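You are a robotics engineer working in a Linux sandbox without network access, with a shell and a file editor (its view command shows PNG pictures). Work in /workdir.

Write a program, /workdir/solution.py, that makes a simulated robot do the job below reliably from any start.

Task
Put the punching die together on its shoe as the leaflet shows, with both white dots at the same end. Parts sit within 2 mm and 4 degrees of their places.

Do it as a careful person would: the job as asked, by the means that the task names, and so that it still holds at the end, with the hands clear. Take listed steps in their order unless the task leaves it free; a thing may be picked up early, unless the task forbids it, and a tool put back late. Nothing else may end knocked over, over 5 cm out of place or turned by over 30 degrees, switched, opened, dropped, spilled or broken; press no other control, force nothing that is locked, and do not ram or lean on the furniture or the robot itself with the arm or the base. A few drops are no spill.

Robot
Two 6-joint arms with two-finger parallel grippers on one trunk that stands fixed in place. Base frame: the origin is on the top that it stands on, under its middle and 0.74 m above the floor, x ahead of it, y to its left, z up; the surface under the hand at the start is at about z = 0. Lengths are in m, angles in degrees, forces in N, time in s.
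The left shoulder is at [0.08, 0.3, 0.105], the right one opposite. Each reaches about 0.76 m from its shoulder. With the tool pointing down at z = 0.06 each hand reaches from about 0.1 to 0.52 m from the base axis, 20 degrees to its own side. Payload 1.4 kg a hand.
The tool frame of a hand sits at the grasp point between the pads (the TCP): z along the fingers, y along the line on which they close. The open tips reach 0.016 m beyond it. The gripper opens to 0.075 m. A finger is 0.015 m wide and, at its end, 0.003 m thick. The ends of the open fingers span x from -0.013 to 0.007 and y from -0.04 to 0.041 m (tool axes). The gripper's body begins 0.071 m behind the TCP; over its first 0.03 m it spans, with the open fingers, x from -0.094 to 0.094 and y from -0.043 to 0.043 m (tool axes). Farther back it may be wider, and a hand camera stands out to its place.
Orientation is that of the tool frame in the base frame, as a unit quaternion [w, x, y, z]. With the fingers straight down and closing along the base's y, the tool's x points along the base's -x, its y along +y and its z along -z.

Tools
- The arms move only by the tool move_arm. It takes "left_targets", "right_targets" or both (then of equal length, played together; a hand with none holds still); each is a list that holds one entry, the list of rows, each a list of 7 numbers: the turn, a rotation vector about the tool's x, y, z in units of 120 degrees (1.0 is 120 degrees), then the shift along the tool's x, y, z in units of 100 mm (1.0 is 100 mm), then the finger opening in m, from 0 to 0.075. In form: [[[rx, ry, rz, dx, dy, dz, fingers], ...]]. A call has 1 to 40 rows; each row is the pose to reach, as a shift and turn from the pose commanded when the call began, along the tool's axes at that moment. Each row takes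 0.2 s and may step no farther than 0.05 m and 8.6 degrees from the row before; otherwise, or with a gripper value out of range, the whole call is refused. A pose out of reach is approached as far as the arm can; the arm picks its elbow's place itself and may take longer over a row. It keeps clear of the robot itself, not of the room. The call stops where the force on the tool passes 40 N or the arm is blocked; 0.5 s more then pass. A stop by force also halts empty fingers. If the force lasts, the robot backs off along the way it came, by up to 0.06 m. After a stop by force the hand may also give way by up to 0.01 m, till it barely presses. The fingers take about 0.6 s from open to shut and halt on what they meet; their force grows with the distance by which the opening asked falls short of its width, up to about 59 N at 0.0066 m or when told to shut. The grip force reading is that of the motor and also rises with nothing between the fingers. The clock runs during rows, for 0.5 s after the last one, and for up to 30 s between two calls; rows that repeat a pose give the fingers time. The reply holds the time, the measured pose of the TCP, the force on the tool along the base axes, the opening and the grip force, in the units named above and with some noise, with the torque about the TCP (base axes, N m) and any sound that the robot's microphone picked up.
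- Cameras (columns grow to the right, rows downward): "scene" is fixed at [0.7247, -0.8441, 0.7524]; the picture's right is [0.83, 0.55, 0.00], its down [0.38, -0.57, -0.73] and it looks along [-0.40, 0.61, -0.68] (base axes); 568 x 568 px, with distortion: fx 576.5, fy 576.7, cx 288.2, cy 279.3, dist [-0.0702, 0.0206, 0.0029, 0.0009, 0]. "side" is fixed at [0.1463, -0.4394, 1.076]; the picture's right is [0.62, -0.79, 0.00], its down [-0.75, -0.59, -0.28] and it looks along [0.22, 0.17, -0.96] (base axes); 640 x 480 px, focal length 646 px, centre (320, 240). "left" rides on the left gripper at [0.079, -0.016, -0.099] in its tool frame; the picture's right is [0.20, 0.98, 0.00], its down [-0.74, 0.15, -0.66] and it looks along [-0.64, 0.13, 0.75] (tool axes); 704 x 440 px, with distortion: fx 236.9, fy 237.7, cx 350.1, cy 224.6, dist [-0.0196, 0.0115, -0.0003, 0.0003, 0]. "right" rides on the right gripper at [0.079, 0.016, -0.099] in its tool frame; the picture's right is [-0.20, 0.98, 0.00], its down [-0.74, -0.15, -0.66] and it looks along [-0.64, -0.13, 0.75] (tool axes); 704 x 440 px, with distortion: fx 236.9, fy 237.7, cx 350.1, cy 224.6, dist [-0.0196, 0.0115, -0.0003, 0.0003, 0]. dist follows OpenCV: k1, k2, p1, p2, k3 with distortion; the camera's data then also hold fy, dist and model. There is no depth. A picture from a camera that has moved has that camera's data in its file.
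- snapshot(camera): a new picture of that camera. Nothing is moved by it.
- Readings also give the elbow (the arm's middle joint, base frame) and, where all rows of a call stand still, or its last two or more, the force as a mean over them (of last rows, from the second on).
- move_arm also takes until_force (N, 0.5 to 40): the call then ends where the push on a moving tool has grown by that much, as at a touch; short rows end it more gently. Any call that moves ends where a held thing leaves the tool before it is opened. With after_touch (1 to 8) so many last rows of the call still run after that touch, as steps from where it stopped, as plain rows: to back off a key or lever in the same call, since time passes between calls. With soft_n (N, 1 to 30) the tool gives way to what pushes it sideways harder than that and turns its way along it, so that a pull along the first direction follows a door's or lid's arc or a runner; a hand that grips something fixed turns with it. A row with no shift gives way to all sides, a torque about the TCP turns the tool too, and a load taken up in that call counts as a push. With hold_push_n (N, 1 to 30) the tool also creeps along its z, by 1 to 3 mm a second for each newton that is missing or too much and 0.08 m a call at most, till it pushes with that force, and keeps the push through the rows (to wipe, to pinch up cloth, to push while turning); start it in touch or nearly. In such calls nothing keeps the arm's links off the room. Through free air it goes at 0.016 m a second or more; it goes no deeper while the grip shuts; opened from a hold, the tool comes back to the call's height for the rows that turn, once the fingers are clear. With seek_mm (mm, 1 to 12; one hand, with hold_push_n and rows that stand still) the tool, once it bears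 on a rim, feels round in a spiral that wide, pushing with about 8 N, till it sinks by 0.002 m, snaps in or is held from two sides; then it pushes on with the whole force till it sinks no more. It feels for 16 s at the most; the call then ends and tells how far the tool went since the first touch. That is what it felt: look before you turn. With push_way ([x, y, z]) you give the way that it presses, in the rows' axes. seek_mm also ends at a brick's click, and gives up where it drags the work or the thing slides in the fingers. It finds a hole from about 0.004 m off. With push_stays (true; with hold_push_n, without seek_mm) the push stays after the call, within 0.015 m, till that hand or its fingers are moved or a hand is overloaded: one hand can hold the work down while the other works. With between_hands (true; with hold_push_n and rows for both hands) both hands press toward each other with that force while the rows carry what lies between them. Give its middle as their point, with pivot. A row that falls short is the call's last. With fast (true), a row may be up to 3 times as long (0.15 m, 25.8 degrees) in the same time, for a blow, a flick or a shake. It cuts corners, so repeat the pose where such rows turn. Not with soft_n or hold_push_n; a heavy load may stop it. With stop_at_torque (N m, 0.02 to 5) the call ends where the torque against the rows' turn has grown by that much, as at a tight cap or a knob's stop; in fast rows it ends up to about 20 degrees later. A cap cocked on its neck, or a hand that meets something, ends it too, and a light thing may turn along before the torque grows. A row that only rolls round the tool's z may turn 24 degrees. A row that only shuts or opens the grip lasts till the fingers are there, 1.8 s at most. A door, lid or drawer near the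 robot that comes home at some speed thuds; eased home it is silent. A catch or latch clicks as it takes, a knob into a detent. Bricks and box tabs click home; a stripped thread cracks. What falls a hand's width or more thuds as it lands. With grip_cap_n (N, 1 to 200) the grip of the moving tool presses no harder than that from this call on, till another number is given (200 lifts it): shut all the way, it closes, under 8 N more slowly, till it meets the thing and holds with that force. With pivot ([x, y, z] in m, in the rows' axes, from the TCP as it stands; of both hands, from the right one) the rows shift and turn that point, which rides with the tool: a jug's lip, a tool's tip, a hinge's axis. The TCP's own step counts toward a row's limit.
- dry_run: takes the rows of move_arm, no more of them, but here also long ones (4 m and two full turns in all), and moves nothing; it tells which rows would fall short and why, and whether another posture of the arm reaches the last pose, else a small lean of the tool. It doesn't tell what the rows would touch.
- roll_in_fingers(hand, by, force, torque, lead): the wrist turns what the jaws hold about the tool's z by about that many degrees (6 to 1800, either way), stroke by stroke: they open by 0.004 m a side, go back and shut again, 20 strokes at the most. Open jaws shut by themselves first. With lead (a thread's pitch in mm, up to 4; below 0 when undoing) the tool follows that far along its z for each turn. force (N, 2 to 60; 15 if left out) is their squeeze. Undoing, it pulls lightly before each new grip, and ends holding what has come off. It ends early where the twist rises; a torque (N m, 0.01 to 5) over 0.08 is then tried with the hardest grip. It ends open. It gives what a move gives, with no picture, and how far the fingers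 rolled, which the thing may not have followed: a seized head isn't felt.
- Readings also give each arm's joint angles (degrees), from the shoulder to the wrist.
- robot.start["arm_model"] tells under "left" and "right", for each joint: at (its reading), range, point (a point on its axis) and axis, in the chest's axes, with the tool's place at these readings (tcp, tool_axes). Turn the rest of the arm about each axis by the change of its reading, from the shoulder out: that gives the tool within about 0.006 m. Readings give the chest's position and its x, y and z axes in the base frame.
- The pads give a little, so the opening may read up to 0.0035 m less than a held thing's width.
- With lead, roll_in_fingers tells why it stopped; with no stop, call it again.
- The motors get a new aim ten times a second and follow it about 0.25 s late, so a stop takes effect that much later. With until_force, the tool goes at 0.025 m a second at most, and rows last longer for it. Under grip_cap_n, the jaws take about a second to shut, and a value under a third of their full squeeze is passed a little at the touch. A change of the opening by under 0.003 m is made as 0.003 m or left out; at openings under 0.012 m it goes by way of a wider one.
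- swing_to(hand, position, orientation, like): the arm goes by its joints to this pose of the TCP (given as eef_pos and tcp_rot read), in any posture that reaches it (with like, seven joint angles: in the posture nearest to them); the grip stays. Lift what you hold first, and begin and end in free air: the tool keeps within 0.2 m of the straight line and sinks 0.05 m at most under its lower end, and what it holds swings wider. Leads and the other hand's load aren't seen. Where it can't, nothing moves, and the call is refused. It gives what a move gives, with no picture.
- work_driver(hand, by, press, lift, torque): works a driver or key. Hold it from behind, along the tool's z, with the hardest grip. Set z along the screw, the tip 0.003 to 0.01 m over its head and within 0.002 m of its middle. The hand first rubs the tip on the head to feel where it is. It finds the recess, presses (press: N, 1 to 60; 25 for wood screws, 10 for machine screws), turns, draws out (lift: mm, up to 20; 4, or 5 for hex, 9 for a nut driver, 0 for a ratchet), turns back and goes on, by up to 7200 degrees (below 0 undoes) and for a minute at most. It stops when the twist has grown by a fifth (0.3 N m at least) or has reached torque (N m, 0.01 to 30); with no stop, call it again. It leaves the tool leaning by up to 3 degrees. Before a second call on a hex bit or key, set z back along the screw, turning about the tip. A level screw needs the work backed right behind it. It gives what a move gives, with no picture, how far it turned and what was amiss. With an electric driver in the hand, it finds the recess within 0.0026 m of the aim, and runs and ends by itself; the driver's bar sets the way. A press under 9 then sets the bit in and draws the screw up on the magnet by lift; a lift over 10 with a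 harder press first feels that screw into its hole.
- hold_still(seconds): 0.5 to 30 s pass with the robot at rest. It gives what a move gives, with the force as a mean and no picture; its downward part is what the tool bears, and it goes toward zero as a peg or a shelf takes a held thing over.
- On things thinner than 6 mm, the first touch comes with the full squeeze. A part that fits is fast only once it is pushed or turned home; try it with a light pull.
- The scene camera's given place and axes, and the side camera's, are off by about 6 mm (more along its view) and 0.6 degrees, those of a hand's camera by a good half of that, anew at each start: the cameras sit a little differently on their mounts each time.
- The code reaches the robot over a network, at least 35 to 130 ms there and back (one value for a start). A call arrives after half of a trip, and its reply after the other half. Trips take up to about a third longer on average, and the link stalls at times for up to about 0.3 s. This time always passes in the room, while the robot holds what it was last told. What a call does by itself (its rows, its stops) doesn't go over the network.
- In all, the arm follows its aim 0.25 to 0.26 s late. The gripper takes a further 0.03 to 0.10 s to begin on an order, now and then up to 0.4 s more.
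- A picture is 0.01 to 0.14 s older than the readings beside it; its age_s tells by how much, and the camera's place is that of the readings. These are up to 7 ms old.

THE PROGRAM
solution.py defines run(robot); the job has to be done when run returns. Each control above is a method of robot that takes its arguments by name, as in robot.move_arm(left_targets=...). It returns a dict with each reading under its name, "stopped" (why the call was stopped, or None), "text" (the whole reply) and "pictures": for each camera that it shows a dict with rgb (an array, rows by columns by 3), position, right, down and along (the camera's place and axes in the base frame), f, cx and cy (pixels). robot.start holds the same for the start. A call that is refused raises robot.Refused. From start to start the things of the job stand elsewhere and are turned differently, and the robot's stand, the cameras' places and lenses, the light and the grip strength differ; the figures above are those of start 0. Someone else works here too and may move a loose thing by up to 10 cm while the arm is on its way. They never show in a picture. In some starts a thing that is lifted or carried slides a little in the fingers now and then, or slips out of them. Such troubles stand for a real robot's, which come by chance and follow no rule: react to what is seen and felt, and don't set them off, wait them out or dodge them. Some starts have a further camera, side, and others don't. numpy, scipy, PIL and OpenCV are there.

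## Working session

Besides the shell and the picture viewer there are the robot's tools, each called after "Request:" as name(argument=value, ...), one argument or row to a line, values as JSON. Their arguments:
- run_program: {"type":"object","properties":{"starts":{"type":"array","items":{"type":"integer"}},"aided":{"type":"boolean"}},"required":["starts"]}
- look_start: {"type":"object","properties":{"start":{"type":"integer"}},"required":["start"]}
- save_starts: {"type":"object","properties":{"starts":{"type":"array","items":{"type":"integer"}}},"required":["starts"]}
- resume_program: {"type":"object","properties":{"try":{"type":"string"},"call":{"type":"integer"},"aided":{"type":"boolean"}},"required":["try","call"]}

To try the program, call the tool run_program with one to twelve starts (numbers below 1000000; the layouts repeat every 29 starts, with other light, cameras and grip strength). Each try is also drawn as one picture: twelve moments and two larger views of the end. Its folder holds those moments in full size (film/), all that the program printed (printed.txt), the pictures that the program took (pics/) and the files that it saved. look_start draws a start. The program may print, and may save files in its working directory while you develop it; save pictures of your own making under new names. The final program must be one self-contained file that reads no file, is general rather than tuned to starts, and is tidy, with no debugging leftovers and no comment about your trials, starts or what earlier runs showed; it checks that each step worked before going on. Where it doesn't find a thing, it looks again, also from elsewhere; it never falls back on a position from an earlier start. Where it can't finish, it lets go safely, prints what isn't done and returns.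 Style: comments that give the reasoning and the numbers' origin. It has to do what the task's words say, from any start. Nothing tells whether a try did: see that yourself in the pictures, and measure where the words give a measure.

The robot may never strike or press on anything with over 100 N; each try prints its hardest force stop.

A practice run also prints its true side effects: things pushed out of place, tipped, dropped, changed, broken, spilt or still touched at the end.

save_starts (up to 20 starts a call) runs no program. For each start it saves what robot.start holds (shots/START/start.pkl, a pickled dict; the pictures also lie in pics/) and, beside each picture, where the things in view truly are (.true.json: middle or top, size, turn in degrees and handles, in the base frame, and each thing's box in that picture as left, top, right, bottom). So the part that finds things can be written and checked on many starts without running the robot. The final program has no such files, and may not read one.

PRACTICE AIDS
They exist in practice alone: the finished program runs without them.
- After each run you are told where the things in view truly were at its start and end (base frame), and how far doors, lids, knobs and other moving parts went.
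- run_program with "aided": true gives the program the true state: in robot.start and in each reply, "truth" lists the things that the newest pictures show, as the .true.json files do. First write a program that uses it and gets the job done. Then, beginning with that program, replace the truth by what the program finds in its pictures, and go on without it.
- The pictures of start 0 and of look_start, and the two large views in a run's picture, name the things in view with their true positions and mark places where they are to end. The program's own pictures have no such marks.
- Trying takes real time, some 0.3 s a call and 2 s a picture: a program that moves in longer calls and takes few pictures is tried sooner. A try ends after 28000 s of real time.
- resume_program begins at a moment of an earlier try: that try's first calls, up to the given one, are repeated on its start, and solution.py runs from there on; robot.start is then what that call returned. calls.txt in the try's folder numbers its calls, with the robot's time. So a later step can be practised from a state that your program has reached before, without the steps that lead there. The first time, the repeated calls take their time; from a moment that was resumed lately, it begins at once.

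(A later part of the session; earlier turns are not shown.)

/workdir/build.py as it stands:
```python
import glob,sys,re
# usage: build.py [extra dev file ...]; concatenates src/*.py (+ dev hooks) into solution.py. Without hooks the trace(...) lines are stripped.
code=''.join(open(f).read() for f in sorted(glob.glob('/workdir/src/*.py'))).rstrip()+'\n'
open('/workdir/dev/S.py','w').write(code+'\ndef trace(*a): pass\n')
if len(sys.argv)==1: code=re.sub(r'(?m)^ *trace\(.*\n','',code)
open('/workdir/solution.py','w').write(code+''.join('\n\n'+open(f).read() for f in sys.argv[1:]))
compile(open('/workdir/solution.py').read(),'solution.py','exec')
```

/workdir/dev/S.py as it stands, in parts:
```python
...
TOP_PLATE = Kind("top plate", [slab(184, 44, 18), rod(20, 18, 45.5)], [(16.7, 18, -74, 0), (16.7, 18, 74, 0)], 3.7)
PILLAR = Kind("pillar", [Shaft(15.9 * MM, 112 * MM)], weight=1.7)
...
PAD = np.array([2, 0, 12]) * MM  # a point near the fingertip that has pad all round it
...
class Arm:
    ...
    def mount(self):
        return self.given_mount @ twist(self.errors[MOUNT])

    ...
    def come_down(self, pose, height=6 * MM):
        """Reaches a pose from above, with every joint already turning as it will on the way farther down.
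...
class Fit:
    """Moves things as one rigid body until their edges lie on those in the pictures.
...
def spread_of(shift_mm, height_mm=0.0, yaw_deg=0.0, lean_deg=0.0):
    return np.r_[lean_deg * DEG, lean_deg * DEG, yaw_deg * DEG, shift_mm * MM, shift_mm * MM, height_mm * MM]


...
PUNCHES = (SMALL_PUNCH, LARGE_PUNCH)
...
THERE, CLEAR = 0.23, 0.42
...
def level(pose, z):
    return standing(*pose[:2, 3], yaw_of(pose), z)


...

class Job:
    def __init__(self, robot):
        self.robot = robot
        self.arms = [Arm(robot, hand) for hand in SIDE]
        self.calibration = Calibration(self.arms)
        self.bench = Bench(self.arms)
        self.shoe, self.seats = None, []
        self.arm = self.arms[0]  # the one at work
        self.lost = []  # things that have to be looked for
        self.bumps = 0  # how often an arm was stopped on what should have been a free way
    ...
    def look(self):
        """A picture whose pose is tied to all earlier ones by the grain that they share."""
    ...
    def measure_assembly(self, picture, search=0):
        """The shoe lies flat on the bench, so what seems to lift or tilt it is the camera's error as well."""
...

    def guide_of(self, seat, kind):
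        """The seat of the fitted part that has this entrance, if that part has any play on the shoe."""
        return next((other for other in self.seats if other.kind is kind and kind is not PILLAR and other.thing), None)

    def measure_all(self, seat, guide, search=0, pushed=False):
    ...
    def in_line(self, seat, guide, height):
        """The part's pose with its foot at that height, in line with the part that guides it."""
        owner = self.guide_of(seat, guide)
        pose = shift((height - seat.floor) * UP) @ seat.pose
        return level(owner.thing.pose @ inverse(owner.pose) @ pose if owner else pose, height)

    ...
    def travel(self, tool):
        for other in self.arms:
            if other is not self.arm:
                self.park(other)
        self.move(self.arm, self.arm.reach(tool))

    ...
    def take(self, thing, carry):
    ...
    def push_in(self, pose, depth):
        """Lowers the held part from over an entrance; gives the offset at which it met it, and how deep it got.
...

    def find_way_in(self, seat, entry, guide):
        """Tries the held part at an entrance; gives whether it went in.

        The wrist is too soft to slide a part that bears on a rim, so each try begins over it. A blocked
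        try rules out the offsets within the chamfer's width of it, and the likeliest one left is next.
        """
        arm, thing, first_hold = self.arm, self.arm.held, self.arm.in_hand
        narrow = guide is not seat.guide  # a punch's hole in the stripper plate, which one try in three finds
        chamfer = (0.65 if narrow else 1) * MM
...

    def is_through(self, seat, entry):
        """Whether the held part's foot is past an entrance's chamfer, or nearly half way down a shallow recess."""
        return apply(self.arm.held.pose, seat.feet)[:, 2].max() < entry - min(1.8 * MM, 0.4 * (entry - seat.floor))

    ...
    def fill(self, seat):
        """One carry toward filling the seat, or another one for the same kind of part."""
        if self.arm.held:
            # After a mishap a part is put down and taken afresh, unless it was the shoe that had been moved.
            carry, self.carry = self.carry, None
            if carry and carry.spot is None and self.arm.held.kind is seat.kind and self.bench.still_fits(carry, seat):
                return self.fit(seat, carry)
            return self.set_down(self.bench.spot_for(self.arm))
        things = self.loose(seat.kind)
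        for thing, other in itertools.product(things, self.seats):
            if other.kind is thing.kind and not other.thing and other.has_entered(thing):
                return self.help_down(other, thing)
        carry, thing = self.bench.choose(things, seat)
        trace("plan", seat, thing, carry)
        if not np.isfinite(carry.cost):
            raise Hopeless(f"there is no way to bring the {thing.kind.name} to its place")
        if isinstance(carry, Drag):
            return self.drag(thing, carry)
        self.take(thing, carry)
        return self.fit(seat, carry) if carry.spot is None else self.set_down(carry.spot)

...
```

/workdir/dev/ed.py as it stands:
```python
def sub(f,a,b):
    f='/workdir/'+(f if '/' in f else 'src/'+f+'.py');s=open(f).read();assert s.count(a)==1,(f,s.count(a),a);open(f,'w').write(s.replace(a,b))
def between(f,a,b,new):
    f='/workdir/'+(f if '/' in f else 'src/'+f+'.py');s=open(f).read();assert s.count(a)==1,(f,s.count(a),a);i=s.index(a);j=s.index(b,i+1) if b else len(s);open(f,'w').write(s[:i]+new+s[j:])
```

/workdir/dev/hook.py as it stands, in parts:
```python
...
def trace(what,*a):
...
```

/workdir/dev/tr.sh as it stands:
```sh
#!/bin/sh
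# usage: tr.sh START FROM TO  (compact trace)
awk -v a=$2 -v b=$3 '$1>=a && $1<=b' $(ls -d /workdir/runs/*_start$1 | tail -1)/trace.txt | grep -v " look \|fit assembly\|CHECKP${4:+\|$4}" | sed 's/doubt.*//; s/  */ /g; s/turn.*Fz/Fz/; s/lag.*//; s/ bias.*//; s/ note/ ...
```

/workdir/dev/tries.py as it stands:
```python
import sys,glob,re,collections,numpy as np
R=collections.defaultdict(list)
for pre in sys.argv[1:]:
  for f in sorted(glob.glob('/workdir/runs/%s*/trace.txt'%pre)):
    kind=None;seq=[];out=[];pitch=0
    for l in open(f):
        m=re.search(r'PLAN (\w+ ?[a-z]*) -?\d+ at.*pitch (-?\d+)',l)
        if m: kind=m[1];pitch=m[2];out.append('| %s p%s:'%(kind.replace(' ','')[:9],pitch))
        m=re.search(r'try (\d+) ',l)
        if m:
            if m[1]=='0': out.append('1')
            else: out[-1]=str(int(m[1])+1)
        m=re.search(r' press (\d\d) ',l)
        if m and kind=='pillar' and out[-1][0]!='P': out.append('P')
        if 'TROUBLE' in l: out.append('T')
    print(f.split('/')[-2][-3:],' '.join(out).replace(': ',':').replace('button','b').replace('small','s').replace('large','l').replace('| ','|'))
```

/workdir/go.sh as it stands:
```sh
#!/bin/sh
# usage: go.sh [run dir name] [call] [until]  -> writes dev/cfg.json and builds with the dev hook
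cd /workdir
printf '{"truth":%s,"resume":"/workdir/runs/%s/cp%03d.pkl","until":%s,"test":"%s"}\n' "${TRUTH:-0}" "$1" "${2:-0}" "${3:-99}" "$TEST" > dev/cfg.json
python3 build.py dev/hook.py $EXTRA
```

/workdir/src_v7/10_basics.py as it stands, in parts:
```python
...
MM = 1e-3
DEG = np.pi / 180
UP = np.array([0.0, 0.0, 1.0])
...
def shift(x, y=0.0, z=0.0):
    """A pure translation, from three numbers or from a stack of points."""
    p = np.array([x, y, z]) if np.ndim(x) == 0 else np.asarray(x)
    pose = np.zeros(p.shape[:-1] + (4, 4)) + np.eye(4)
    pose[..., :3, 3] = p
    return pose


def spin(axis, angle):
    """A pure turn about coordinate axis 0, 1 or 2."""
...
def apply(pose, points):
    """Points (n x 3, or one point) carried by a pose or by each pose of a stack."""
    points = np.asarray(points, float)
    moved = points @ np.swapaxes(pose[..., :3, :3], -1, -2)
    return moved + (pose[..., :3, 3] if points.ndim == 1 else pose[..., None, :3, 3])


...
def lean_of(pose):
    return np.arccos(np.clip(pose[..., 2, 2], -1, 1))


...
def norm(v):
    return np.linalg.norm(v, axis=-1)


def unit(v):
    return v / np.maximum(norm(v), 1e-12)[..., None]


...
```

View /workdir/v/a.png

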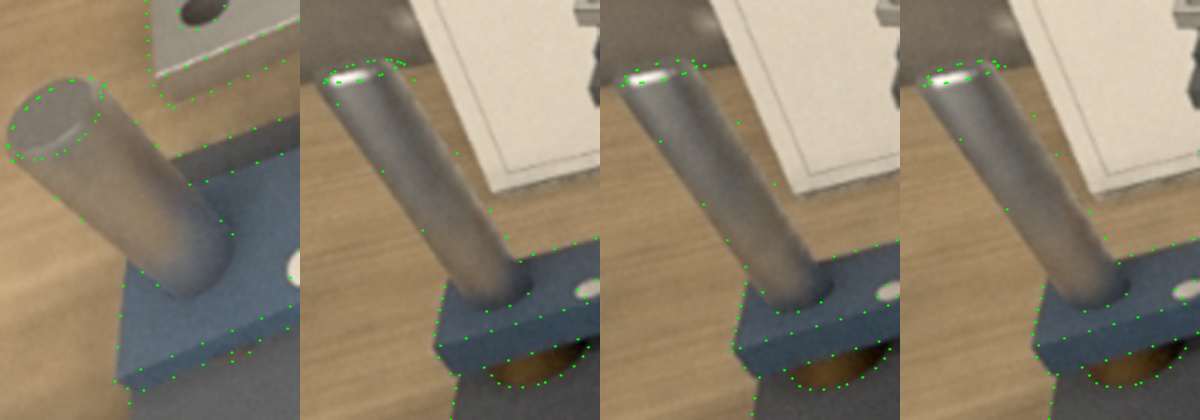

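```bash
cd /workdir/dev && cat > x2.py <<'EOF'
from ed import *
sub('80_job', '''class Job:
    def __init__(self, robot):''', '''class Entrance:
    """The odds of where each foot of a held part will go in, in that part's axes; a plate has two feet.

    They are best where the pictures put them, and pictures tell only half as much along the line of sight as across it.
    """

    def __init__(self, feet, expected, chamfer, sight):
        self.feet, self.chamfer = feet, chamfer
        self.offsets = np.moveaxis(np.indices((55, 55)) - 27, 0, -1) * 0.15 * chamfer
        errors = (self.offsets - expected[:, None, None]) / (0.5 * MM)
        unlikely = norm(errors) ** 2 - 0.75 * (errors @ sight) ** 2
        self.odds = np.exp(-unlikely / 2) + 0.05 * np.exp(-unlikely / 12)
        if len(feet) > 1:  # a try may push a pillar's top anywhere within its play
            self.odds += 0.04 * (norm(self.offsets) < 2.2 * MM)

    def likeliest(self):
        """The move of the part that has the best chance; two feet have to shift alike along the line between them."""
        chances = np.array([cv2.GaussianBlur(odds, (0, 0), 5) for odds in self.odds])
        row = chances.max(2).prod(0).argmax()
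        offsets = self.offsets[row, chances[:, row].argmax(1)]
        turn = (offsets[-1, 1] - offsets[0, 1]) / (self.feet[-1, 0] - self.feet[0, 0] or 1)
        return shift(*offsets.mean(0)) @ spin(2, turn)

    def learn(self, move, sunk):
        """A blocked foot rules out what lies within the chamfer's width. One that sank well below the other was right."""
        tried = (apply(move, self.feet) - self.feet)[:, None, None, :2]
        factor = np.interp(sunk - max(sunk.min(), 0), [0.6 * MM, 2 * MM], [0.1, 3])[:, None, None]
        self.odds *= 1 + (factor - 1) * np.exp(-(norm(self.offsets - tried) / self.chamfer) ** 4)


class Job:
    def __init__(self, robot):''')
between('80_job', '    def find_way_in(self', '    def is_through', '''    def entrance(self, seat, entry, guide, chamfer):
        arm, frame = self.arm, inverse(self.in_line(seat, guide, entry))
        expected = seat.feet
        if seat.kind is TOP_PLATE:
            expected = [apply(frame @ other.thing.pose, PILLAR.height * UP) for other in self.seats if other.kind is PILLAR]
        sight = unit(((frame @ arm.pose)[:3, :3] @ (PAD - arm.mount[:3, 3]))[:2])
        return Entrance(seat.feet, (expected - seat.feet)[:, :2], chamfer, sight)

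    def find_way_in(self, seat, entry, guide):
        """Tries the held part at an entrance; gives whether it went in.

        The wrist is too soft to slide a part that bears on a rim, so each try begins over it.
        """
        arm, thing, first_hold = self.arm, self.arm.held, self.arm.in_hand
        narrow = guide is not seat.guide  # a punch's hole in the stripper plate, which one try in three finds
        entrance = self.entrance(seat, entry, guide, (0.65 if narrow else 1) * MM)
        for attempt in range(18 if narrow else 12):
            offset = entrance.likeliest()
            arm.come_down(self.in_line(seat, guide, entry + 5 * MM) @ offset @ inverse(arm.in_hand))
            self.measure_all(seat, guide, pushed=attempt > 0)
            if lean_of(inverse(first_hold) @ arm.in_hand) > 10 * DEG:  # the plan has no room for the hand to make up for that
                return False
            self.way_out = self.in_line(seat, seat.guide, seat.hover) @ inverse(arm.in_hand)
            target = self.in_line(seat, guide, entry) @ offset
            for _ in range(3):
                arm.come_down(shift(3.5 * MM * UP) @ target @ inverse(arm.in_hand))
                if norm((thing.pose - target)[:2, 3]) < 1.4 * MM:
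                    break
            miss, depth = self.push_in(target, min(7 * MM, entry - seat.floor + 1.5 * MM))
            tried = offset @ shift(*miss @ target[:2, :2])
            trace("note", "try", attempt, "offset", (apply(offset, seat.feet) - seat.feet)[:, :2].ravel() / MM, "tried", tried[:2, 3] / MM, "deep", round(depth / MM, 1))
            # Against a rim the readings still sink by 2 mm as the links bend; in doubt, a picture tells.
            if depth > 5 * MM and thing.kind.round:
                return True
            if thing.kind not in PUNCHES:
                self.measure_all(seat, guide, pushed=True)
                trace("note", "depth", (entry - apply(thing.pose, seat.feet)[:, 2]) / MM, "off", (apply(inverse(self.in_line(seat, guide, entry)) @ thing.pose, seat.feet) - seat.feet)[:, :2].ravel() / MM)
                if self.is_through(seat, entry):
                    return True
            entrance.learn(tried, entry - apply(thing.pose, seat.feet)[:, 2])
        return False

''')
sub('80_job', '''    def guide_of(self, seat, kind):''', '''    def measure_pillars(self, seat, carry):
        """The stripper plate may hold the pillars aslant in their play, up to 2 mm off at the top.

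        The top plate will hide their tops, so they are looked at beforehand, from where it will be fitted.
        """
        self.arm = carry.arm
        self.travel(level(seat.pose, seat.hover) @ carry.left)
        picture = self.look()
        self.measure_assembly(picture, 12)
        for pillar in (other for other in self.seats if other.kind is PILLAR):
            pillar.thing.pose = pillar.pose
            fit = Fit([pillar.thing], [picture], spread_of(0.1, 0.1, 0, 0.6), self.bench.things, shift(10 * MM * UP) @ pillar.pose)
            trace("fit", "lean", pillar.thing, fit)
            if fit.support > THERE:
                pillar.thing.pose = fit.move @ pillar.pose

    def guide_of(self, seat, kind):''')
sub('80_job', '''        self.take(thing, carry)
        return self.fit''', '''        if thing.kind is TOP_PLATE and carry.spot is None:
            self.measure_pillars(seat, carry)
        self.take(thing, carry)
        return self.fit''')
EOF
python3 x2.py; grep -n "def shift" -A8 ../src/10_basics.py; grep -n "def spin" -A8 ../src/10_basics.py; cat hook.py | head -120
```

```text
24:def shift(x, y=0.0, z=0.0):
25-    """A pure translation, from three numbers or from a stack of points."""
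26-    p = np.array([x, y, z]) if np.ndim(x) == 0 else np.asarray(x)
27-    pose = np.zeros(p.shape[:-1] + (4, 4)) + np.eye(4)
28-    pose[..., :3, 3] = p
29-    return pose
30-
31-
32-def spin(axis, angle):
32:def spin(axis, angle):
33-    """A pure turn about coordinate axis 0, 1 or 2."""
34-    i, j = (axis + 1) % 3, (axis + 2) % 3
35-    pose = np.zeros(np.shape(angle) + (4, 4)) + np.eye(4)
36-    pose[..., i, i] = pose[..., j, j] = np.cos(angle)
37-    pose[..., j, i] = np.sin(angle)
38-    pose[..., i, j] = -np.sin(angle)
39-    return pose
40-
import sys,os,time,json,traceback;sys.path.insert(0,'/workdir/dev')
import store
np.set_printoptions(precision=2,suppress=True,linewidth=200)
class Spy:
    def __init__(s,r): s.r,s.n,s.start,s.Refused,s.last,s.truth=r,0,r.start,r.Refused,r.start,None
    def __getattr__(s,k):
        def f(**a):
            out=getattr(s.r,k)(**a);s.n+=1
            if 'truth' in out: s.truth=out['truth']
            if k=='snapshot' and 'SURVEY' not in SEEN: [SEEN.setdefault((t['name'],tuple(t['centre']),t['tilt']),1) for t in s.truth or []]
            if k!='snapshot': s.last=out
            if out.get('stopped'): say('STOPPED',out['stopped'][:150])
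            [say('SHORT',v) for k2,v in out.items() if 'out of reach' in k2]
            [say('KEY',k2,v) for k2,v in out.items() if not k2.startswith(('left_','right_','chest')) and k2 not in ('stopped','text','time_s','pictures','truth','taken') and k!='dry_run' and 'joints allow' not in k2 and 'out of reach' not in k2]
            return out
        return f
def say(*a): print(SPY.n,*a,file=LOG,flush=True)
def fm(v,u=1,p=1): return '['+' '.join('%.*f'%(p,x/u) for x in np.ravel(v))+']'
STEERS=[]
SEEN={}
def show_truth():
    for t in SPY.truth or []:
        k=(t['name'],tuple(t['centre']),t['tilt'])
        if k not in SEEN:
            if SEEN.get('started'): say('   truth',t['name'],t['centre'],t['yaw'],'tilt',t['tilt'],t['foot_top_z'])
            SEEN[k]=1
    if SPY.truth: SEEN['started']=1
def trace(what,*a):
    if what in('steer','down'):
        arm,pose,free=a;point=arm.in_hand[:3,3] if arm.held else PAD;e=apply(arm.pose,point)-apply(pose,point);h=unit(apply(pose,point)[:2]-arm_base(arm.hand)[:2])
        say(' down ' if what=='down' else ' glide' if free else ' push ','z%.1f'%(apply(pose,point)[2]/MM),'rtz',fm([e[:2]@h,e[1]*h[0]-e[0]*h[1],e[2]],MM),'turn',fm(untwist(arm.pose@inverse(pose))[:3],DEG),'eq',fm(arm.q-arm.goal,DEG,1),'Fz %.0f'%SPY.last[arm.hand+'_wrist_force'][2])
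        STEERS.append((what,arm.hand,arm.goal.copy(),arm.q.copy(),arm.aim.copy(),arm.way.copy(),free,arm.held and arm.held.kind.name,SPY.n))
    elif what=='travel':
        arm,goal=a;say(' travel',arm.hand,fm(goal,DEG,0),'err',fm((arm.pose-arm.pose_at(goal))[:3,3],MM),'bias',fm(arm.bias,DEG))
        STEERS.append((what,arm.hand,arm.goal.copy(),arm.q.copy(),arm.aim.copy(),arm.way.copy(),True,arm.held and arm.held.kind.name,SPY.n))
    elif what=='press':
        arm,point,force=a;say(' press %d'%force,'z%.1f'%((apply(arm.pose,point)[2]+force*FLEX)/MM),'F',fm(SPY.last.get(arm.hand+'_mean force',SPY.last[arm.hand+'_wrist_force']),1,0),'lag',fm(arm.aim-arm.q-arm.bias,DEG))
    elif what=='trouble':
        job,e=a;say('TROUBLE',e,'| width %.1f'%(job.arm.width/MM),'tool',fm(job.arm.pose[:3,3],MM,0))
        trace('look',job,job.snapshot(job.arm));show_truth()
    elif what=='survey':
        SEEN['SURVEY']=SEEN['started']=1;job=a[0];say('SURVEY',len(job.bench.things),'missing',[k.name for k in set(PARTS+[SHOE,RACK,LEAFLET]) if sum(t.kind is k for t in job.bench.things)<max(1,PARTS.count(k))],'errors',*[fm(x.errors[:6],DEG) for x in job.arms])
    elif what=='look':
        job,p=a;C=job.calibration;n=len(C.pictures)-1
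        say(' look','grain',len(getattr(p,'grain',[])),'links',sum(len(l) for l in C.links if n in l[0,:2]),'own',fm(p.own[:3],DEG,2),fm(p.own[3:],MM))
        keep=job.calibration;job.calibration=None;tc=job.bench.to_clutter;job.bench.to_clutter=None
        store.dump((job,p,SPY.truth),'look%03d.pkl'%SPY.n,globals(),SPY);job.calibration=keep;job.bench.to_clutter=tc
    elif what=='fit':
        w,t,f=a;say('  fit',w,t.kind.name,'sup %.2f n %d'%(f.support,f.count),'x',fm(f.x[:3],DEG),fm(f.x[3:6],MM),'%.2f'%f.x[6],'doubt',fm(f.doubt[:3],DEG,2),fm(f.doubt[3:6],MM,2))
    elif what=='inhand':
        t,an,tried,best=a;i=[x is best for x in tried].index(True);d=untwist(inverse(an)@best[1]@inverse(t.pose)@an)
        say('  note slid' if i else '  inhand',i,t.kind.name,fm(d[:3],DEG),fm(d[3:],MM),'ev',fm([x[0] for x in tried],1,0),'sup %.2f n %d'%(best[2].support,best[2].count))
    elif what=='held':
        arm,c=a;d=untwist(inverse(c.left)@inverse(arm.in_hand));say('  held off (tool axes)',fm(d[:3],DEG),fm(d[3:],MM))
    elif what=='search':
        k,spot,found=a;say('  note search',k.name,fm(spot,1,2),*['%.2f%s%s'%(s,'L' if t.fallen else 'U',fm(t.middle,MM,0)) for s,t in sorted(found,key=lambda x:-x[0])[:3]],'t %.0f'%(time.time()-T0))
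    elif what=='plan' and isinstance(a[2],Drag):
        seat,t,c=a
        if c.arm: T=t.pose@c.taken;say('PLAN relay drag',t.kind.name,fm(t.middle[:2],1,3),c.arm.hand,'cost %.1f pitch %.0f roll %.0f skew %.0f'%(c.cost,np.arccos(-T[2,2])/DEG,np.arcsin(T[2,1])/DEG,np.arcsin(c.taken[0,1])/DEG*(not t.kind.round)),fm((c.moves[-1]@t.pose-t.pose)[:2,3],MM,0),'turn %.0f'%(untwist(c.moves[-1])[2]/DEG)) if c.moves is not None else 0
    elif what=='plan':
        seat,t,c=a;say('PLAN',t.kind.name,round(seat.x/MM),'at',fm(t.pose[:2,3],1,3),c.arm.hand,'cost %.1f'%c.cost,'pitch %.0f'%(PITCHES[c.index[1]]/DEG),'drop %.0f'%(c.drop/MM),'' if c.spot is None else 'relay '+fm(c.spot[:2,3],1,2),'t %.0f'%(time.time()-T0))
    elif what=='checkpoint':
        store.dump(a[0],'cp%03d.pkl'%SPY.n,globals(),SPY);say('CHECKPOINT')
        show_truth()
        if sum(s.thing is not None for s in a[0].seats)>=CFG.get('until',99): raise KeyboardInterrupt
    else: say(' ',what,*a)
def run(robot):
    global SPY,LOG,T0,CFG
    SPY=Spy(robot);LOG=open('trace.txt','w');T0=time.time();CFG=json.load(open('/workdir/dev/cfg.json'))
    try:
        if robot.start.get('time_s',1)>0:
            job=store.load(CFG['resume'],globals(),SPY);SPY.n=int(CFG['resume'][-7:-4])
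            SEEN['SURVEY']=1;job.__dict__.setdefault('lost',[]);old=job.seats;job.seats=[Seat(job.shoe,*s) for s in STEPS]
            for s,o in zip(job.seats,old): s.thing=o.thing
            for t in job.bench.things: t.__dict__.setdefault('doubted',0);t.__dict__.setdefault('missed',[])
        else: job=Job(SPY)
        if CFG.get('test'): globals()[CFG['test']](job)
        else: job.work();job.leave()
    except KeyboardInterrupt: pass
    except Hopeless as e: print('Not done:',e);say('TROUBLE hopeless',e);job.leave()
    except Exception: print(traceback.format_exc()[-400:]);say(traceback.format_exc())
    import pickle;pickle.dump(STEERS,open('steers.pkl','wb'))
    import resource;print('calls',SPY.n,'real',round(time.time()-T0),'MB',resource.getrusage(resource.RUSAGE_SELF).ru_maxrss//1024)
```

```bash
cd /workdir && ./go.sh 031_start409 400 && python3 -c "import solution"
```

```text
(no output)
```

Request:
resume_program(
  try="031_start409",
  call=400,
)

```text
start 409: the program ran to its end; ended at 776 s after 25 calls; force stops 0; side effects: none; picture: runs/032_start409/film.png
truly, at the start (base frame, m): die shoe middle [0.358, -0.123, 0.012], turned -44.0 degrees; guide pillar middle [0.099, 0.071, 0.06], turned -45.0 degrees; spacer collar middle [0.276, -0.185, 0.007], turned 101.0 degrees; guide pillar middle [0.139, 0.03, 0.06], turned -45.0 degrees; spacer collar middle [0.264, -0.404, 0.007], turned 28.0 degrees; small die button middle [0.503, -0.243, 0.014], turned -88.0 degrees; red die spring middle [0.545, -0.286, 0.014], turned -171.0 degrees; small punch middle [0.157, -0.033, 0.023], turned -87.0 degrees; large die button middle [0.349, -0.24, 0.014], turned -78.0 degrees; yellow die spring middle [0.561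, -0.509, 0.014], turned -8.0 degrees; large punch middle [0.212, -0.209, 0.023], turned 166.0 degrees; stripper plate middle [0.208, 0.163, 0.006], turned -88.0 degrees; top plate middle [0.427, -0.035, 0.023], turned 142.0 degrees; spotting blue tin middle [0.269, 0.41, 0.03], turned -45.0 degrees; leaflet middle [0.621, 0.005, 0.133], turned -42.0 degrees
truly, at the end (base frame, m): die shoe middle [0.358, -0.123, 0.012], turned -44.0 degrees; guide pillar middle [0.411, -0.174, 0.061], turned -19.0 degrees; spacer collar middle [0.305, -0.072, 0.031], turned 117.0 degrees; guide pillar middle [0.305, -0.071, 0.061], turned -78.0 degrees; spacer collar middle [0.411, -0.174, 0.031], turned 74.0 degrees; small die button middle [0.34, -0.106, 0.019], turned -47.0 degrees; red die spring middle [0.34, -0.105, 0.06], turned -135.0 degrees; small punch middle [0.34, -0.105, 0.062], turned -131.0 degrees; large die button middle [0.376, -0.141, 0.019], turned -61.0 degrees; yellow die spring middle [0.377, -0.14, 0.06], turned 60.0 degrees; large punch middle [0.376, -0.14, 0.062], turned -168.0 degrees; stripper plate middle [0.358, -0.122, 0.044], turned -44.0 degrees; top plate middle [0.358, -0.123, 0.108], turned 136.0 degrees; spotting blue tin middle [0.269, 0.41, 0.03], turned -45.0 degrees
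calls 425 real 60 MB 269
```

```bash
cd /workdir && dev/tr.sh 409 400 440 'search' | cut -c1-200 | head -50; ./go.sh 031_start406 271
```

```text
400 PLAN top plate 0 at [0.41 -0.03] right cost 0.0 pitch 10 drop 0 t 1
401 travel right [32 15 72 79 -1 2] err [-1.0 0.4 2.2]
402 fit lean pillar sup 0.45 n 64 x [-0.5 -0.5 0.0] [-0.0 0.0 0.0] -0.01 
402 fit lean pillar sup 0.51 n 59 x [-0.4 -1.1 0.0] [-0.0 0.0 -0.0] -0.05 
403 travel right [37 37 62 66 -1 1] err [0.8 1.6 0.6]
404 fit loose top plate sup 0.68 n 279 x [-0.0 -0.0 0.1] [2.0 0.3 -0.4] -0.01 
405 down z61.1 rtz [2.8 -0.7 1.1] Fz -3
406 glide z32.8 rtz [-1.4 1.2 -2.1] Fz 4
407 push z27.8 rtz [-1.3 1.2 -1.4] Fz 2
408 width 19.4 of 20.0
409 fit loose top plate sup 0.67 n 240  [0.3 0.0 -0.4] 0.02 
409 held off (tool axes) [0.1 0.1 0.1] [0.5 0.2 1.3]
410 glide z48.8 rtz [-0.5 -0.2 -1.0] Fz -7
411 travel right [32 15 72 78 -1 2] err [-0.1 -0.5 -1.5]
412 inhand 0 top plate [-0.0 -0.6 -0.1] [-0.1 0.1 0.1] ev [162 159 155 153 146] sup 0.83 n 240
413 down z122.0 rtz [0.4 0.6 0.0] Fz 0
414 inhand 0 top plate [-0.0 -0.4 -0.1] [-0.1 0.1 0.1] ev [160 156 148 146 138] sup 0.82 n 240
415 down z120.5 rtz [1.8 1.0 0.2] Fz -7
416 down z120.5 rtz [0.0 0.2 -0.7] Fz -2
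417 push z115.5 rtz [0.2 -0.3 0.4] Fz -0
418 push z110.0 rtz [-0.1 -0.8 0.1] Fz -0
418 aside 0.6
418 try 0 offset [-1.5 0.75 -1.5 0.9 ] tried [-1.13 0.9 ] deep 6.9
419 inhand 0 top plate [-0.0 -0.2 -0.0] [-0.1 0.1 0.0] ev [157 145 145 146 135] sup 0.80 n 240
419 depth [7.12 6.86] off [-1.52 1.44 -1.52 1.95]
420 push z96.6 rtz [0.5 -0.1 1.3] Fz -1
421 push z83.2 rtz [0.3 0.5 1.4] Fz 1
423 glide z170.8 rtz [-2.0 -0.9 1.3] Fz -4
424 fit best 0 of 1 top plate sup 0.80 n 258 x [1.0 -0.5 -0.2] [-0.2 0.8 0.3] -0.25 
424 proud 0.3 lean 1.1 support 0.8
425 travel right [-25 -15 82 81 0 0] err [-3.3 1.0 -0.2]
```

Request:
resume_program(
  try="031_start406",
  call=271,
)

```text
start 406: the program ran to its end; ended at 834 s after 183 calls; force stops 0; side effects: none; picture: runs/033_start406/film.png
truly, at the start (base frame, m): die shoe middle [0.54, -0.189, 0.012], turned -48.0 degrees; guide pillar middle [0.17, 0.0, 0.06], turned -45.0 degrees; spacer collar middle [0.493, -0.292, 0.007], turned -57.0 degrees; guide pillar middle [0.21, -0.04, 0.06], turned -45.0 degrees; spacer collar middle [0.462, -0.254, 0.007], turned 63.0 degrees; small die button middle [0.433, -0.104, 0.014], turned 80.0 degrees; red die spring middle [0.467, -0.445, 0.014], turned -73.0 degrees; small punch middle [0.343, -0.283, 0.023], turned -146.0 degrees; large die button middle [0.427, -0.381, 0.014], turned 85.0 degrees; yellow die spring middle [0.561, -0.461, 0.014], turned 54.0 degrees; large punch middle [0.403, -0.29, 0.023], turned -77.0 degrees; stripper plate middle [0.352, -0.018, 0.006], turned -7.0 degrees; top plate middle [0.411, -0.516, 0.023], turned 144.0 degrees; spotting blue tin middle [0.339, 0.339, 0.03], turned -45.0 degrees; leaflet middle [0.614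, 0.003, 0.133], turned -49.0 degrees
truly, at the end (base frame, m): die shoe middle [0.54, -0.189, 0.012], turned -48.0 degrees; guide pillar middle [0.59, -0.243, 0.061], turned -114.0 degrees; guide pillar middle [0.49, -0.134, 0.061], turned -80.0 degrees; spacer collar middle [0.59, -0.244, 0.031], turned 64.0 degrees; small die button middle [0.523, -0.17, 0.02], turned 63.0 degrees; red die spring middle [0.524, -0.17, 0.06], turned -42.0 degrees; small punch middle [0.523, -0.17, 0.062], turned -134.0 degrees; large die button middle [0.556, -0.207, 0.019], turned 107.0 degrees; yellow die spring middle [0.557, -0.206, 0.06], turned 122.0 degrees; large punch middle [0.557, -0.207, 0.062], turned -65.0 degrees; stripper plate middle [0.54, -0.188, 0.044], turned -48.0 degrees; top plate middle [0.54, -0.188, 0.108], turned 132.0 degrees; spotting blue tin middle [0.339, 0.339, 0.03], turned -45.0 degrees
calls 454 real 499 MB 306
```

```bash
cd /workdir; cp -r src src_v8; dev/tr.sh 406 271 315 'search\|fit best\|inhand\|fit guide\|earlier' | cut -c1-200 | head -40; grep -h "TROUBLE" runs/031_start4{07,08,10,12,14,15}/trace.txt runs/033*/trace.txt | cut -c1-150; python3 dev/tries.py 031 | cut -c1-200
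```

```text
273 travel right [15 47 42 76 -1 7] err [-1.0 -0.6 0.2]
274 proud 3.0 lean 12.5 support 0.79
275 down z83.2 rtz [0.8 -0.3 -0.4] Fz -2
276 glide z71.0 rtz [-0.4 -0.3 -0.6] Fz 2
277 push z66.0 rtz [0.1 0.2 -0.8] Fz 1
278 width 18.4 of 20.0
280 down z54.0 rtz [-0.0 -0.0 -0.1] Fz 3
282 down z52.5 rtz [-0.4 0.1 -2.1] Fz 3
283 push z47.5 rtz [-0.5 0.1 1.1] Fz 2
284 push z44.8 rtz [-0.3 -0.2 1.8] Fz 4
284 aside 0.3
284 try 0 offset [0. 0.] tried [-0.32 -0.37] deep 2.4
285 fit swung red spring sup 0.67 n 48 x [-0.0 -0.1 0.0] [0.0 0.0 0.0] 0.06 
285 depth [2.56] off [-0.37 0.28]
286 push z44.8 rtz [-1.2 -0.6 1.1] Fz 1
288 glide z85.6 rtz [-0.5 0.3 2.6] Fz -5
289 proud -0.4 lean 0.2 support 0.83
289 PLAN yellow spring 25 at [0.56 -0.46] right cost 1.8 pitch 20 drop 0 t 38
290 travel right [-18 52 41 66 -1 5] err [1.3 -1.1 -1.6]
291 fit loose yellow spring sup 0.79 n 131  [-1.8 1.5 0.3] -0.01 
292 down z46.2 rtz [-1.0 0.0 -2.2] Fz 3
293 glide z22.3 rtz [2.0 0.2 0.0] Fz -2
294 push z17.5 rtz [-0.9 -0.2 -0.5] Fz -2
295 width 24.8 of 26.0
296 fit loose yellow spring sup 0.70 n 115  [-0.1 -0.3 0.3] -0.03 
296 held off (tool axes) [-0.1 -0.0 0.2] [-0.8 0.3 0.1]
297 glide z40.8 rtz [-1.4 1.3 0.3] Fz -3
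298 travel right [8 52 34 77 -13 -28] err [1.7 0.2 0.8]
300 down z54.0 rtz [1.3 0.5 2.1] Fz 2
302 down z52.5 rtz [2.4 1.0 2.5] Fz -4
303 down z52.5 rtz [-2.3 -0.3 -2.2] Fz 1
304 down z52.5 rtz [-0.3 -0.0 -0.4] Fz 2
305 push z47.5 rtz [-0.5 0.2 1.9] Fz 5
306 push z44.8 rtz [-0.6 0.0 4.1] Fz 7
306 aside 0.2
306 try 0 offset [0. 0.] tried [-0.48 -0.32] deep 0.1
307 fit swung yellow spring sup 0.75 n 113 x [0.0 -0.3 0.0] [0.0 0.0 0.0] 0.02 
307 depth [-0.43] off [-1.33 -0.59]
308 down z54.0 rtz [-0.1 -0.4 -0.4] Fz 1
309 fit swung yellow spring sup 0.77 n 112 x [-0.0 0.4 0.0] [-0.0 -0.0 -0.0] -0.03 
355 TROUBLE out of the right arm's reach | width 32.6 tool [611 -286 89]
359 TROUBLE the top plate is not where it was | width 32.6 tool [603 -284 88]
371 TROUBLE no free way for the right arm | width 22.7 tool [152 -254 89]
135 TROUBLE the pillar is not where it was | width 29.6 tool [198 -46 158]
148 TROUBLE the pillar is not where it was | width 14.9 tool [164 4 92]
242 TROUBLE the pillar does not go in | width 15.3 tool [436 -117 111]
406 |sbutt p15:1 |lbutt p20:1 |pillar p15:1 |pillar p30:1 |collar p20:1 |collar p30:1 |stripperp p35:1 |redspring p15:1 T T T T |redspring p-60:T
407 |sbutt p10:1 |lbutt p30:1 |pillar p10:1 |pillar p10:1 |collar p15:1 |collar p15:1 |stripperp p25:1 |redspring p10:1 |yellowspr p10:1 |spunc p10:1 1 |lpunc p10:1 1 |topplate p25:T |topplate p35:T |
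408 |sbutt p10:1 |lbutt p10:1 |pillar p10:1 |pillar p10:1 |collar p15:1 |collar p20:1 |stripperp p10:1 |redspring p10:1 |yellowspr p5:2 |spunc p10:1 1 |lpunc p10:1 1 |topplate p55:|topplate p15:1
409 |sbutt p10:1 |lbutt p10:1 |pillar p10:1 |pillar p5:1 |collar p15:1 |collar p15:1 |stripperp p10:2 |redspring p10:1 |yellowspr p20:4 |spunc p10:1 3 |lpunc p10:1 1 |topplate p10:12 T |topplate p10:1
410 |sbutt p10:1 |lbutt p10:1 |pillar p10:1 |pillar p15:1 |collar p15:1 |collar p15:1 |stripperp p5:|stripperp p15:1 |redspring p40:|redspring p10:1 |yellowspr p15:1 |spunc p0:1 1 |lpunc p-5:T |lpunc 
412 |sbutt p15:1 |lbutt p10:1 |pillar p10:1 |pillar p10:7 |collar p15:1 |collar p35:1 |stripperp p5:|stripperp p5:2 |redspring p10:1 |yellowspr p10:3 |spunc p10:2 5 |lpunc p10:1 2 |topplate p25:1
414 |sbutt p10:1 |lbutt p10:1 |pillar p15:1 |pillar p10:1 |collar p15:1 |collar p15:1 |stripperp p5:1 |redspring p10:1 |yellowspr p10:1 |spunc p10:1 1 |lpunc p10:1 1 |topplate p20:1
415 |sbutt p10:1 |lbutt p40:|lbutt p10:1 |pillar p10:T |pillar p10:T |pillar p10:12 T |pillar p10:1 |pillar p20:1 |collar p15:1 |collar p20:1 |stripperp p-10:1 |redspring p40:|redspring p10:1 |yellows
```

```bash
cd /workdir && dev/tr.sh 415 112 200 'search\|fit best\|inhand\|earlier\|aside' | cut -c1-140 | head -90
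```

```text
112 push z22.5 rtz [0.2 0.0 0.0] Fz 3
113 push z17.0 rtz [0.1 0.2 3.2] Fz 6
113 try 0 offset [0. 0.] tried [0.2 0.1] deep 3.8
114 fit swung large button sup 0.59 n 86  [-0.0 0.0 -0.0] 0.01 
114 depth [2.8] off [ 0.03 -0.29]
115 press 14 z21.2 F [3 1 7] 
116 press 14 z18.7 F [6 2 9] 
117 press 14 z17.5 F [6 2 11] 
118 press 14 z16.5 F [6 2 11] 
119 press 18 z15.2 F [-6 -2 10] 
120 press 18 z14.0 F [-0 -1 12] 
121 press 18 z12.5 F [1 -0 12] 
122 press 18 z11.5 F [1 -0 12] 
123 press 22 z8.2 F [-5 -2 10] 
124 press 22 z6.4 F [-2 -1 14] 
125 press 22 z6.1 F [3 0 19] 
126 press 26 z6.0 F [1 0 22] 
127 press 30 z5.2 F [-1 -1 23] 
128 press 15 z5.3 F [0 0 16] 
129 press -1 z30.0 F [-5 -1 -0] 
130 press -1 z30.5 F [-3 -1 -2] 
132 glide z64.1 rtz [-2.0 0.7 1.0] Fz -0
133 proud -0.3 lean 0.1 support 0.79
133 PLAN pillar -74 at [0.20 -0.03] right cost 0.0 pitch 10 drop 0 t 257
134 travel right [61 5 91 73 -0 -5] err [-2.0 -1.0 0.7]
135 fit loose pillar sup 0.41 n 81  [-0.8 -0.4 0.0] -0.02 
135 TROUBLE the pillar is not where it was | width 29.6 tool [198 -46 158]
137 travel right [47 -8 103 75 -5 -34] err [0.4 -0.8 1.5]
140 travel right [73 -8 103 75 4 22] err [-0.0 2.0 1.6]
141 PLAN pillar -74 at [0.16 0.00] right cost 0.3 pitch 10 drop 0 t 275
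142 travel right [70 10 85 74 3 14] err [0.8 1.8 -0.3]
143 fit loose pillar sup 0.88 n 23  [-0.2 -0.5 -0.0] -0.03 
144 down z126.3 rtz [-0.4 0.5 -0.4] Fz 3
145 glide z85.8 rtz [-0.6 0.5 -1.1] Fz 1
146 push z80.8 rtz [0.6 0.4 -0.6] Fz 3
147 width 14.9 of 15.9
148 fit loose pillar sup 0.00 n 0  [0.2 -0.2 -0.0] -0.00 
148 TROUBLE the pillar is not where it was | width 14.9 tool [164 4 92]
151 glide z145.8 rtz [-1.8 -0.8 -0.4] Fz 3
152 travel right [58 -4 99 75 -5 -33] err [0.8 1.6 -0.3]
154 PLAN pillar -74 at [0.15 -0.00] right cost 0.0 pitch 10 drop 0 t 298
155 travel right [71 8 85 75 -0 -4] err [0.4 -0.5 -0.0]
156 fit loose pillar sup 0.54 n 84  [3.9 2.3 -0.2] -0.21 
157 down z133.3 rtz [0.1 -0.2 0.8] Fz 4
158 glide z92.8 rtz [0.5 0.3 -0.7] Fz 2
159 push z87.8 rtz [0.7 -0.1 -0.6] Fz 2
160 width 15.1 of 15.9
161 fit loose pillar sup 0.38 n 81  [-2.6 -2.6 -0.8] -0.06 
161 held off (tool axes) [0.2 -0.2 0.0] [-2.9 -1.4 0.9]
162 glide z56.4 rtz [-2.1 -0.8 -0.5] Fz -6
163 travel right [26 37 50 82 1 1] err [-2.0 -2.5 -1.9]
165 down z29.0 rtz [1.6 -0.0 1.3] Fz 2
167 down z27.5 rtz [-1.3 -1.5 2.0] Fz 1
168 down z27.5 rtz [1.6 -0.3 1.9] Fz -4
169 down z27.5 rtz [1.2 -0.1 1.9] Fz 7
170 push z22.5 rtz [1.1 0.1 5.6] Fz 13
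170 try 0 offset [0. 0.] tried [0.89 0.58] deep -4.1
171 fit swung pillar sup 0.49 n 85 x [0.0 0.3 0.0] [0.0 -0.0 0.0] -0.01 
171 depth [-5.66] off [0.93 0.4 ]
172 down z29.0 rtz [0.8 0.7 1.7] Fz 7
173 fit swung pillar sup 0.49 n 84  [0.0 -0.0 0.0] 0.02 
174 down z27.5 rtz [0.4 0.5 2.2] Fz 8
175 push z22.5 rtz [0.3 0.1 6.1] Fz 15
175 try 1 offset [-0.45 -0.15] tried [-0.24 0.05] deep -4.6
176 fit swung pillar sup 0.51 n 84 x [0.0 0.1 -0.0] [0.0 -0.0 0.0] 0.02 
176 depth [-5.57] off [-0.5 0.41]
177 down z29.0 rtz [0.6 -0.1 1.4] Fz 5
178 fit swung pillar sup 0.51 n 85  [0.0 0.0 -0.0] -0.00 
179 down z27.5 rtz [-0.1 0.2 2.0] Fz 10
180 push z22.5 rtz [-0.1 -0.3 6.0] Fz 17
180 try 2 offset [-1.05 -0.3 ] tried [-0.98 -0.65] deep -4.5
181 fit swung pillar sup 0.51 n 86  [-0.0 -0.0 0.0] 0.00 
181 depth [-5.47] off [-0.95 -0.55]
182 down z29.0 rtz [-1.1 0.3 1.6] Fz 10
183 fit swung pillar sup 0.51 n 86 x [-0.0 0.1 -0.0] [0.0 0.0 -0.0] 0.00 
184 down z27.5 rtz [-1.3 0.2 1.6] Fz 12
185 push z22.5 rtz [0.8 0.7 5.4] Fz 17
185 try 3 offset [ 0.9 -0.3] tried [1.32 0.68] deep -3.9
186 fit swung pillar sup 0.50 n 85 x [-0.0 1.4 0.0] [-0.0 -0.0 -0.0] 0.03 
186 depth [-5.3] off [1.68 0.22]
187 down z29.0 rtz [1.8 0.2 1.3] Fz 11
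188 fit swung pillar sup 0.56 n 86  [0.0 0.0 0.0] -0.01 
189 down z27.5 rtz [1.7 -0.5 1.8] Fz 14
190 down z27.5 rtz [1.7 -0.5 1.6] Fz 15
191 down z27.5 rtz [1.6 -0.5 1.4] Fz 8
192 push z22.5 rtz [1.7 0.2 5.3] Fz 22
192 try 4 offset [ 0.6 -0.45] tried [2.04 0.53] deep -3.8
193 fit swung pillar sup 0.52 n 86 x [0.0 0.2 -0.0] [0.0 0.0 0.0] -0.03 
193 depth [-5.36] off [2.37 0.57]
194 down z29.0 rtz [2.9 0.1 1.5] Fz 15
```

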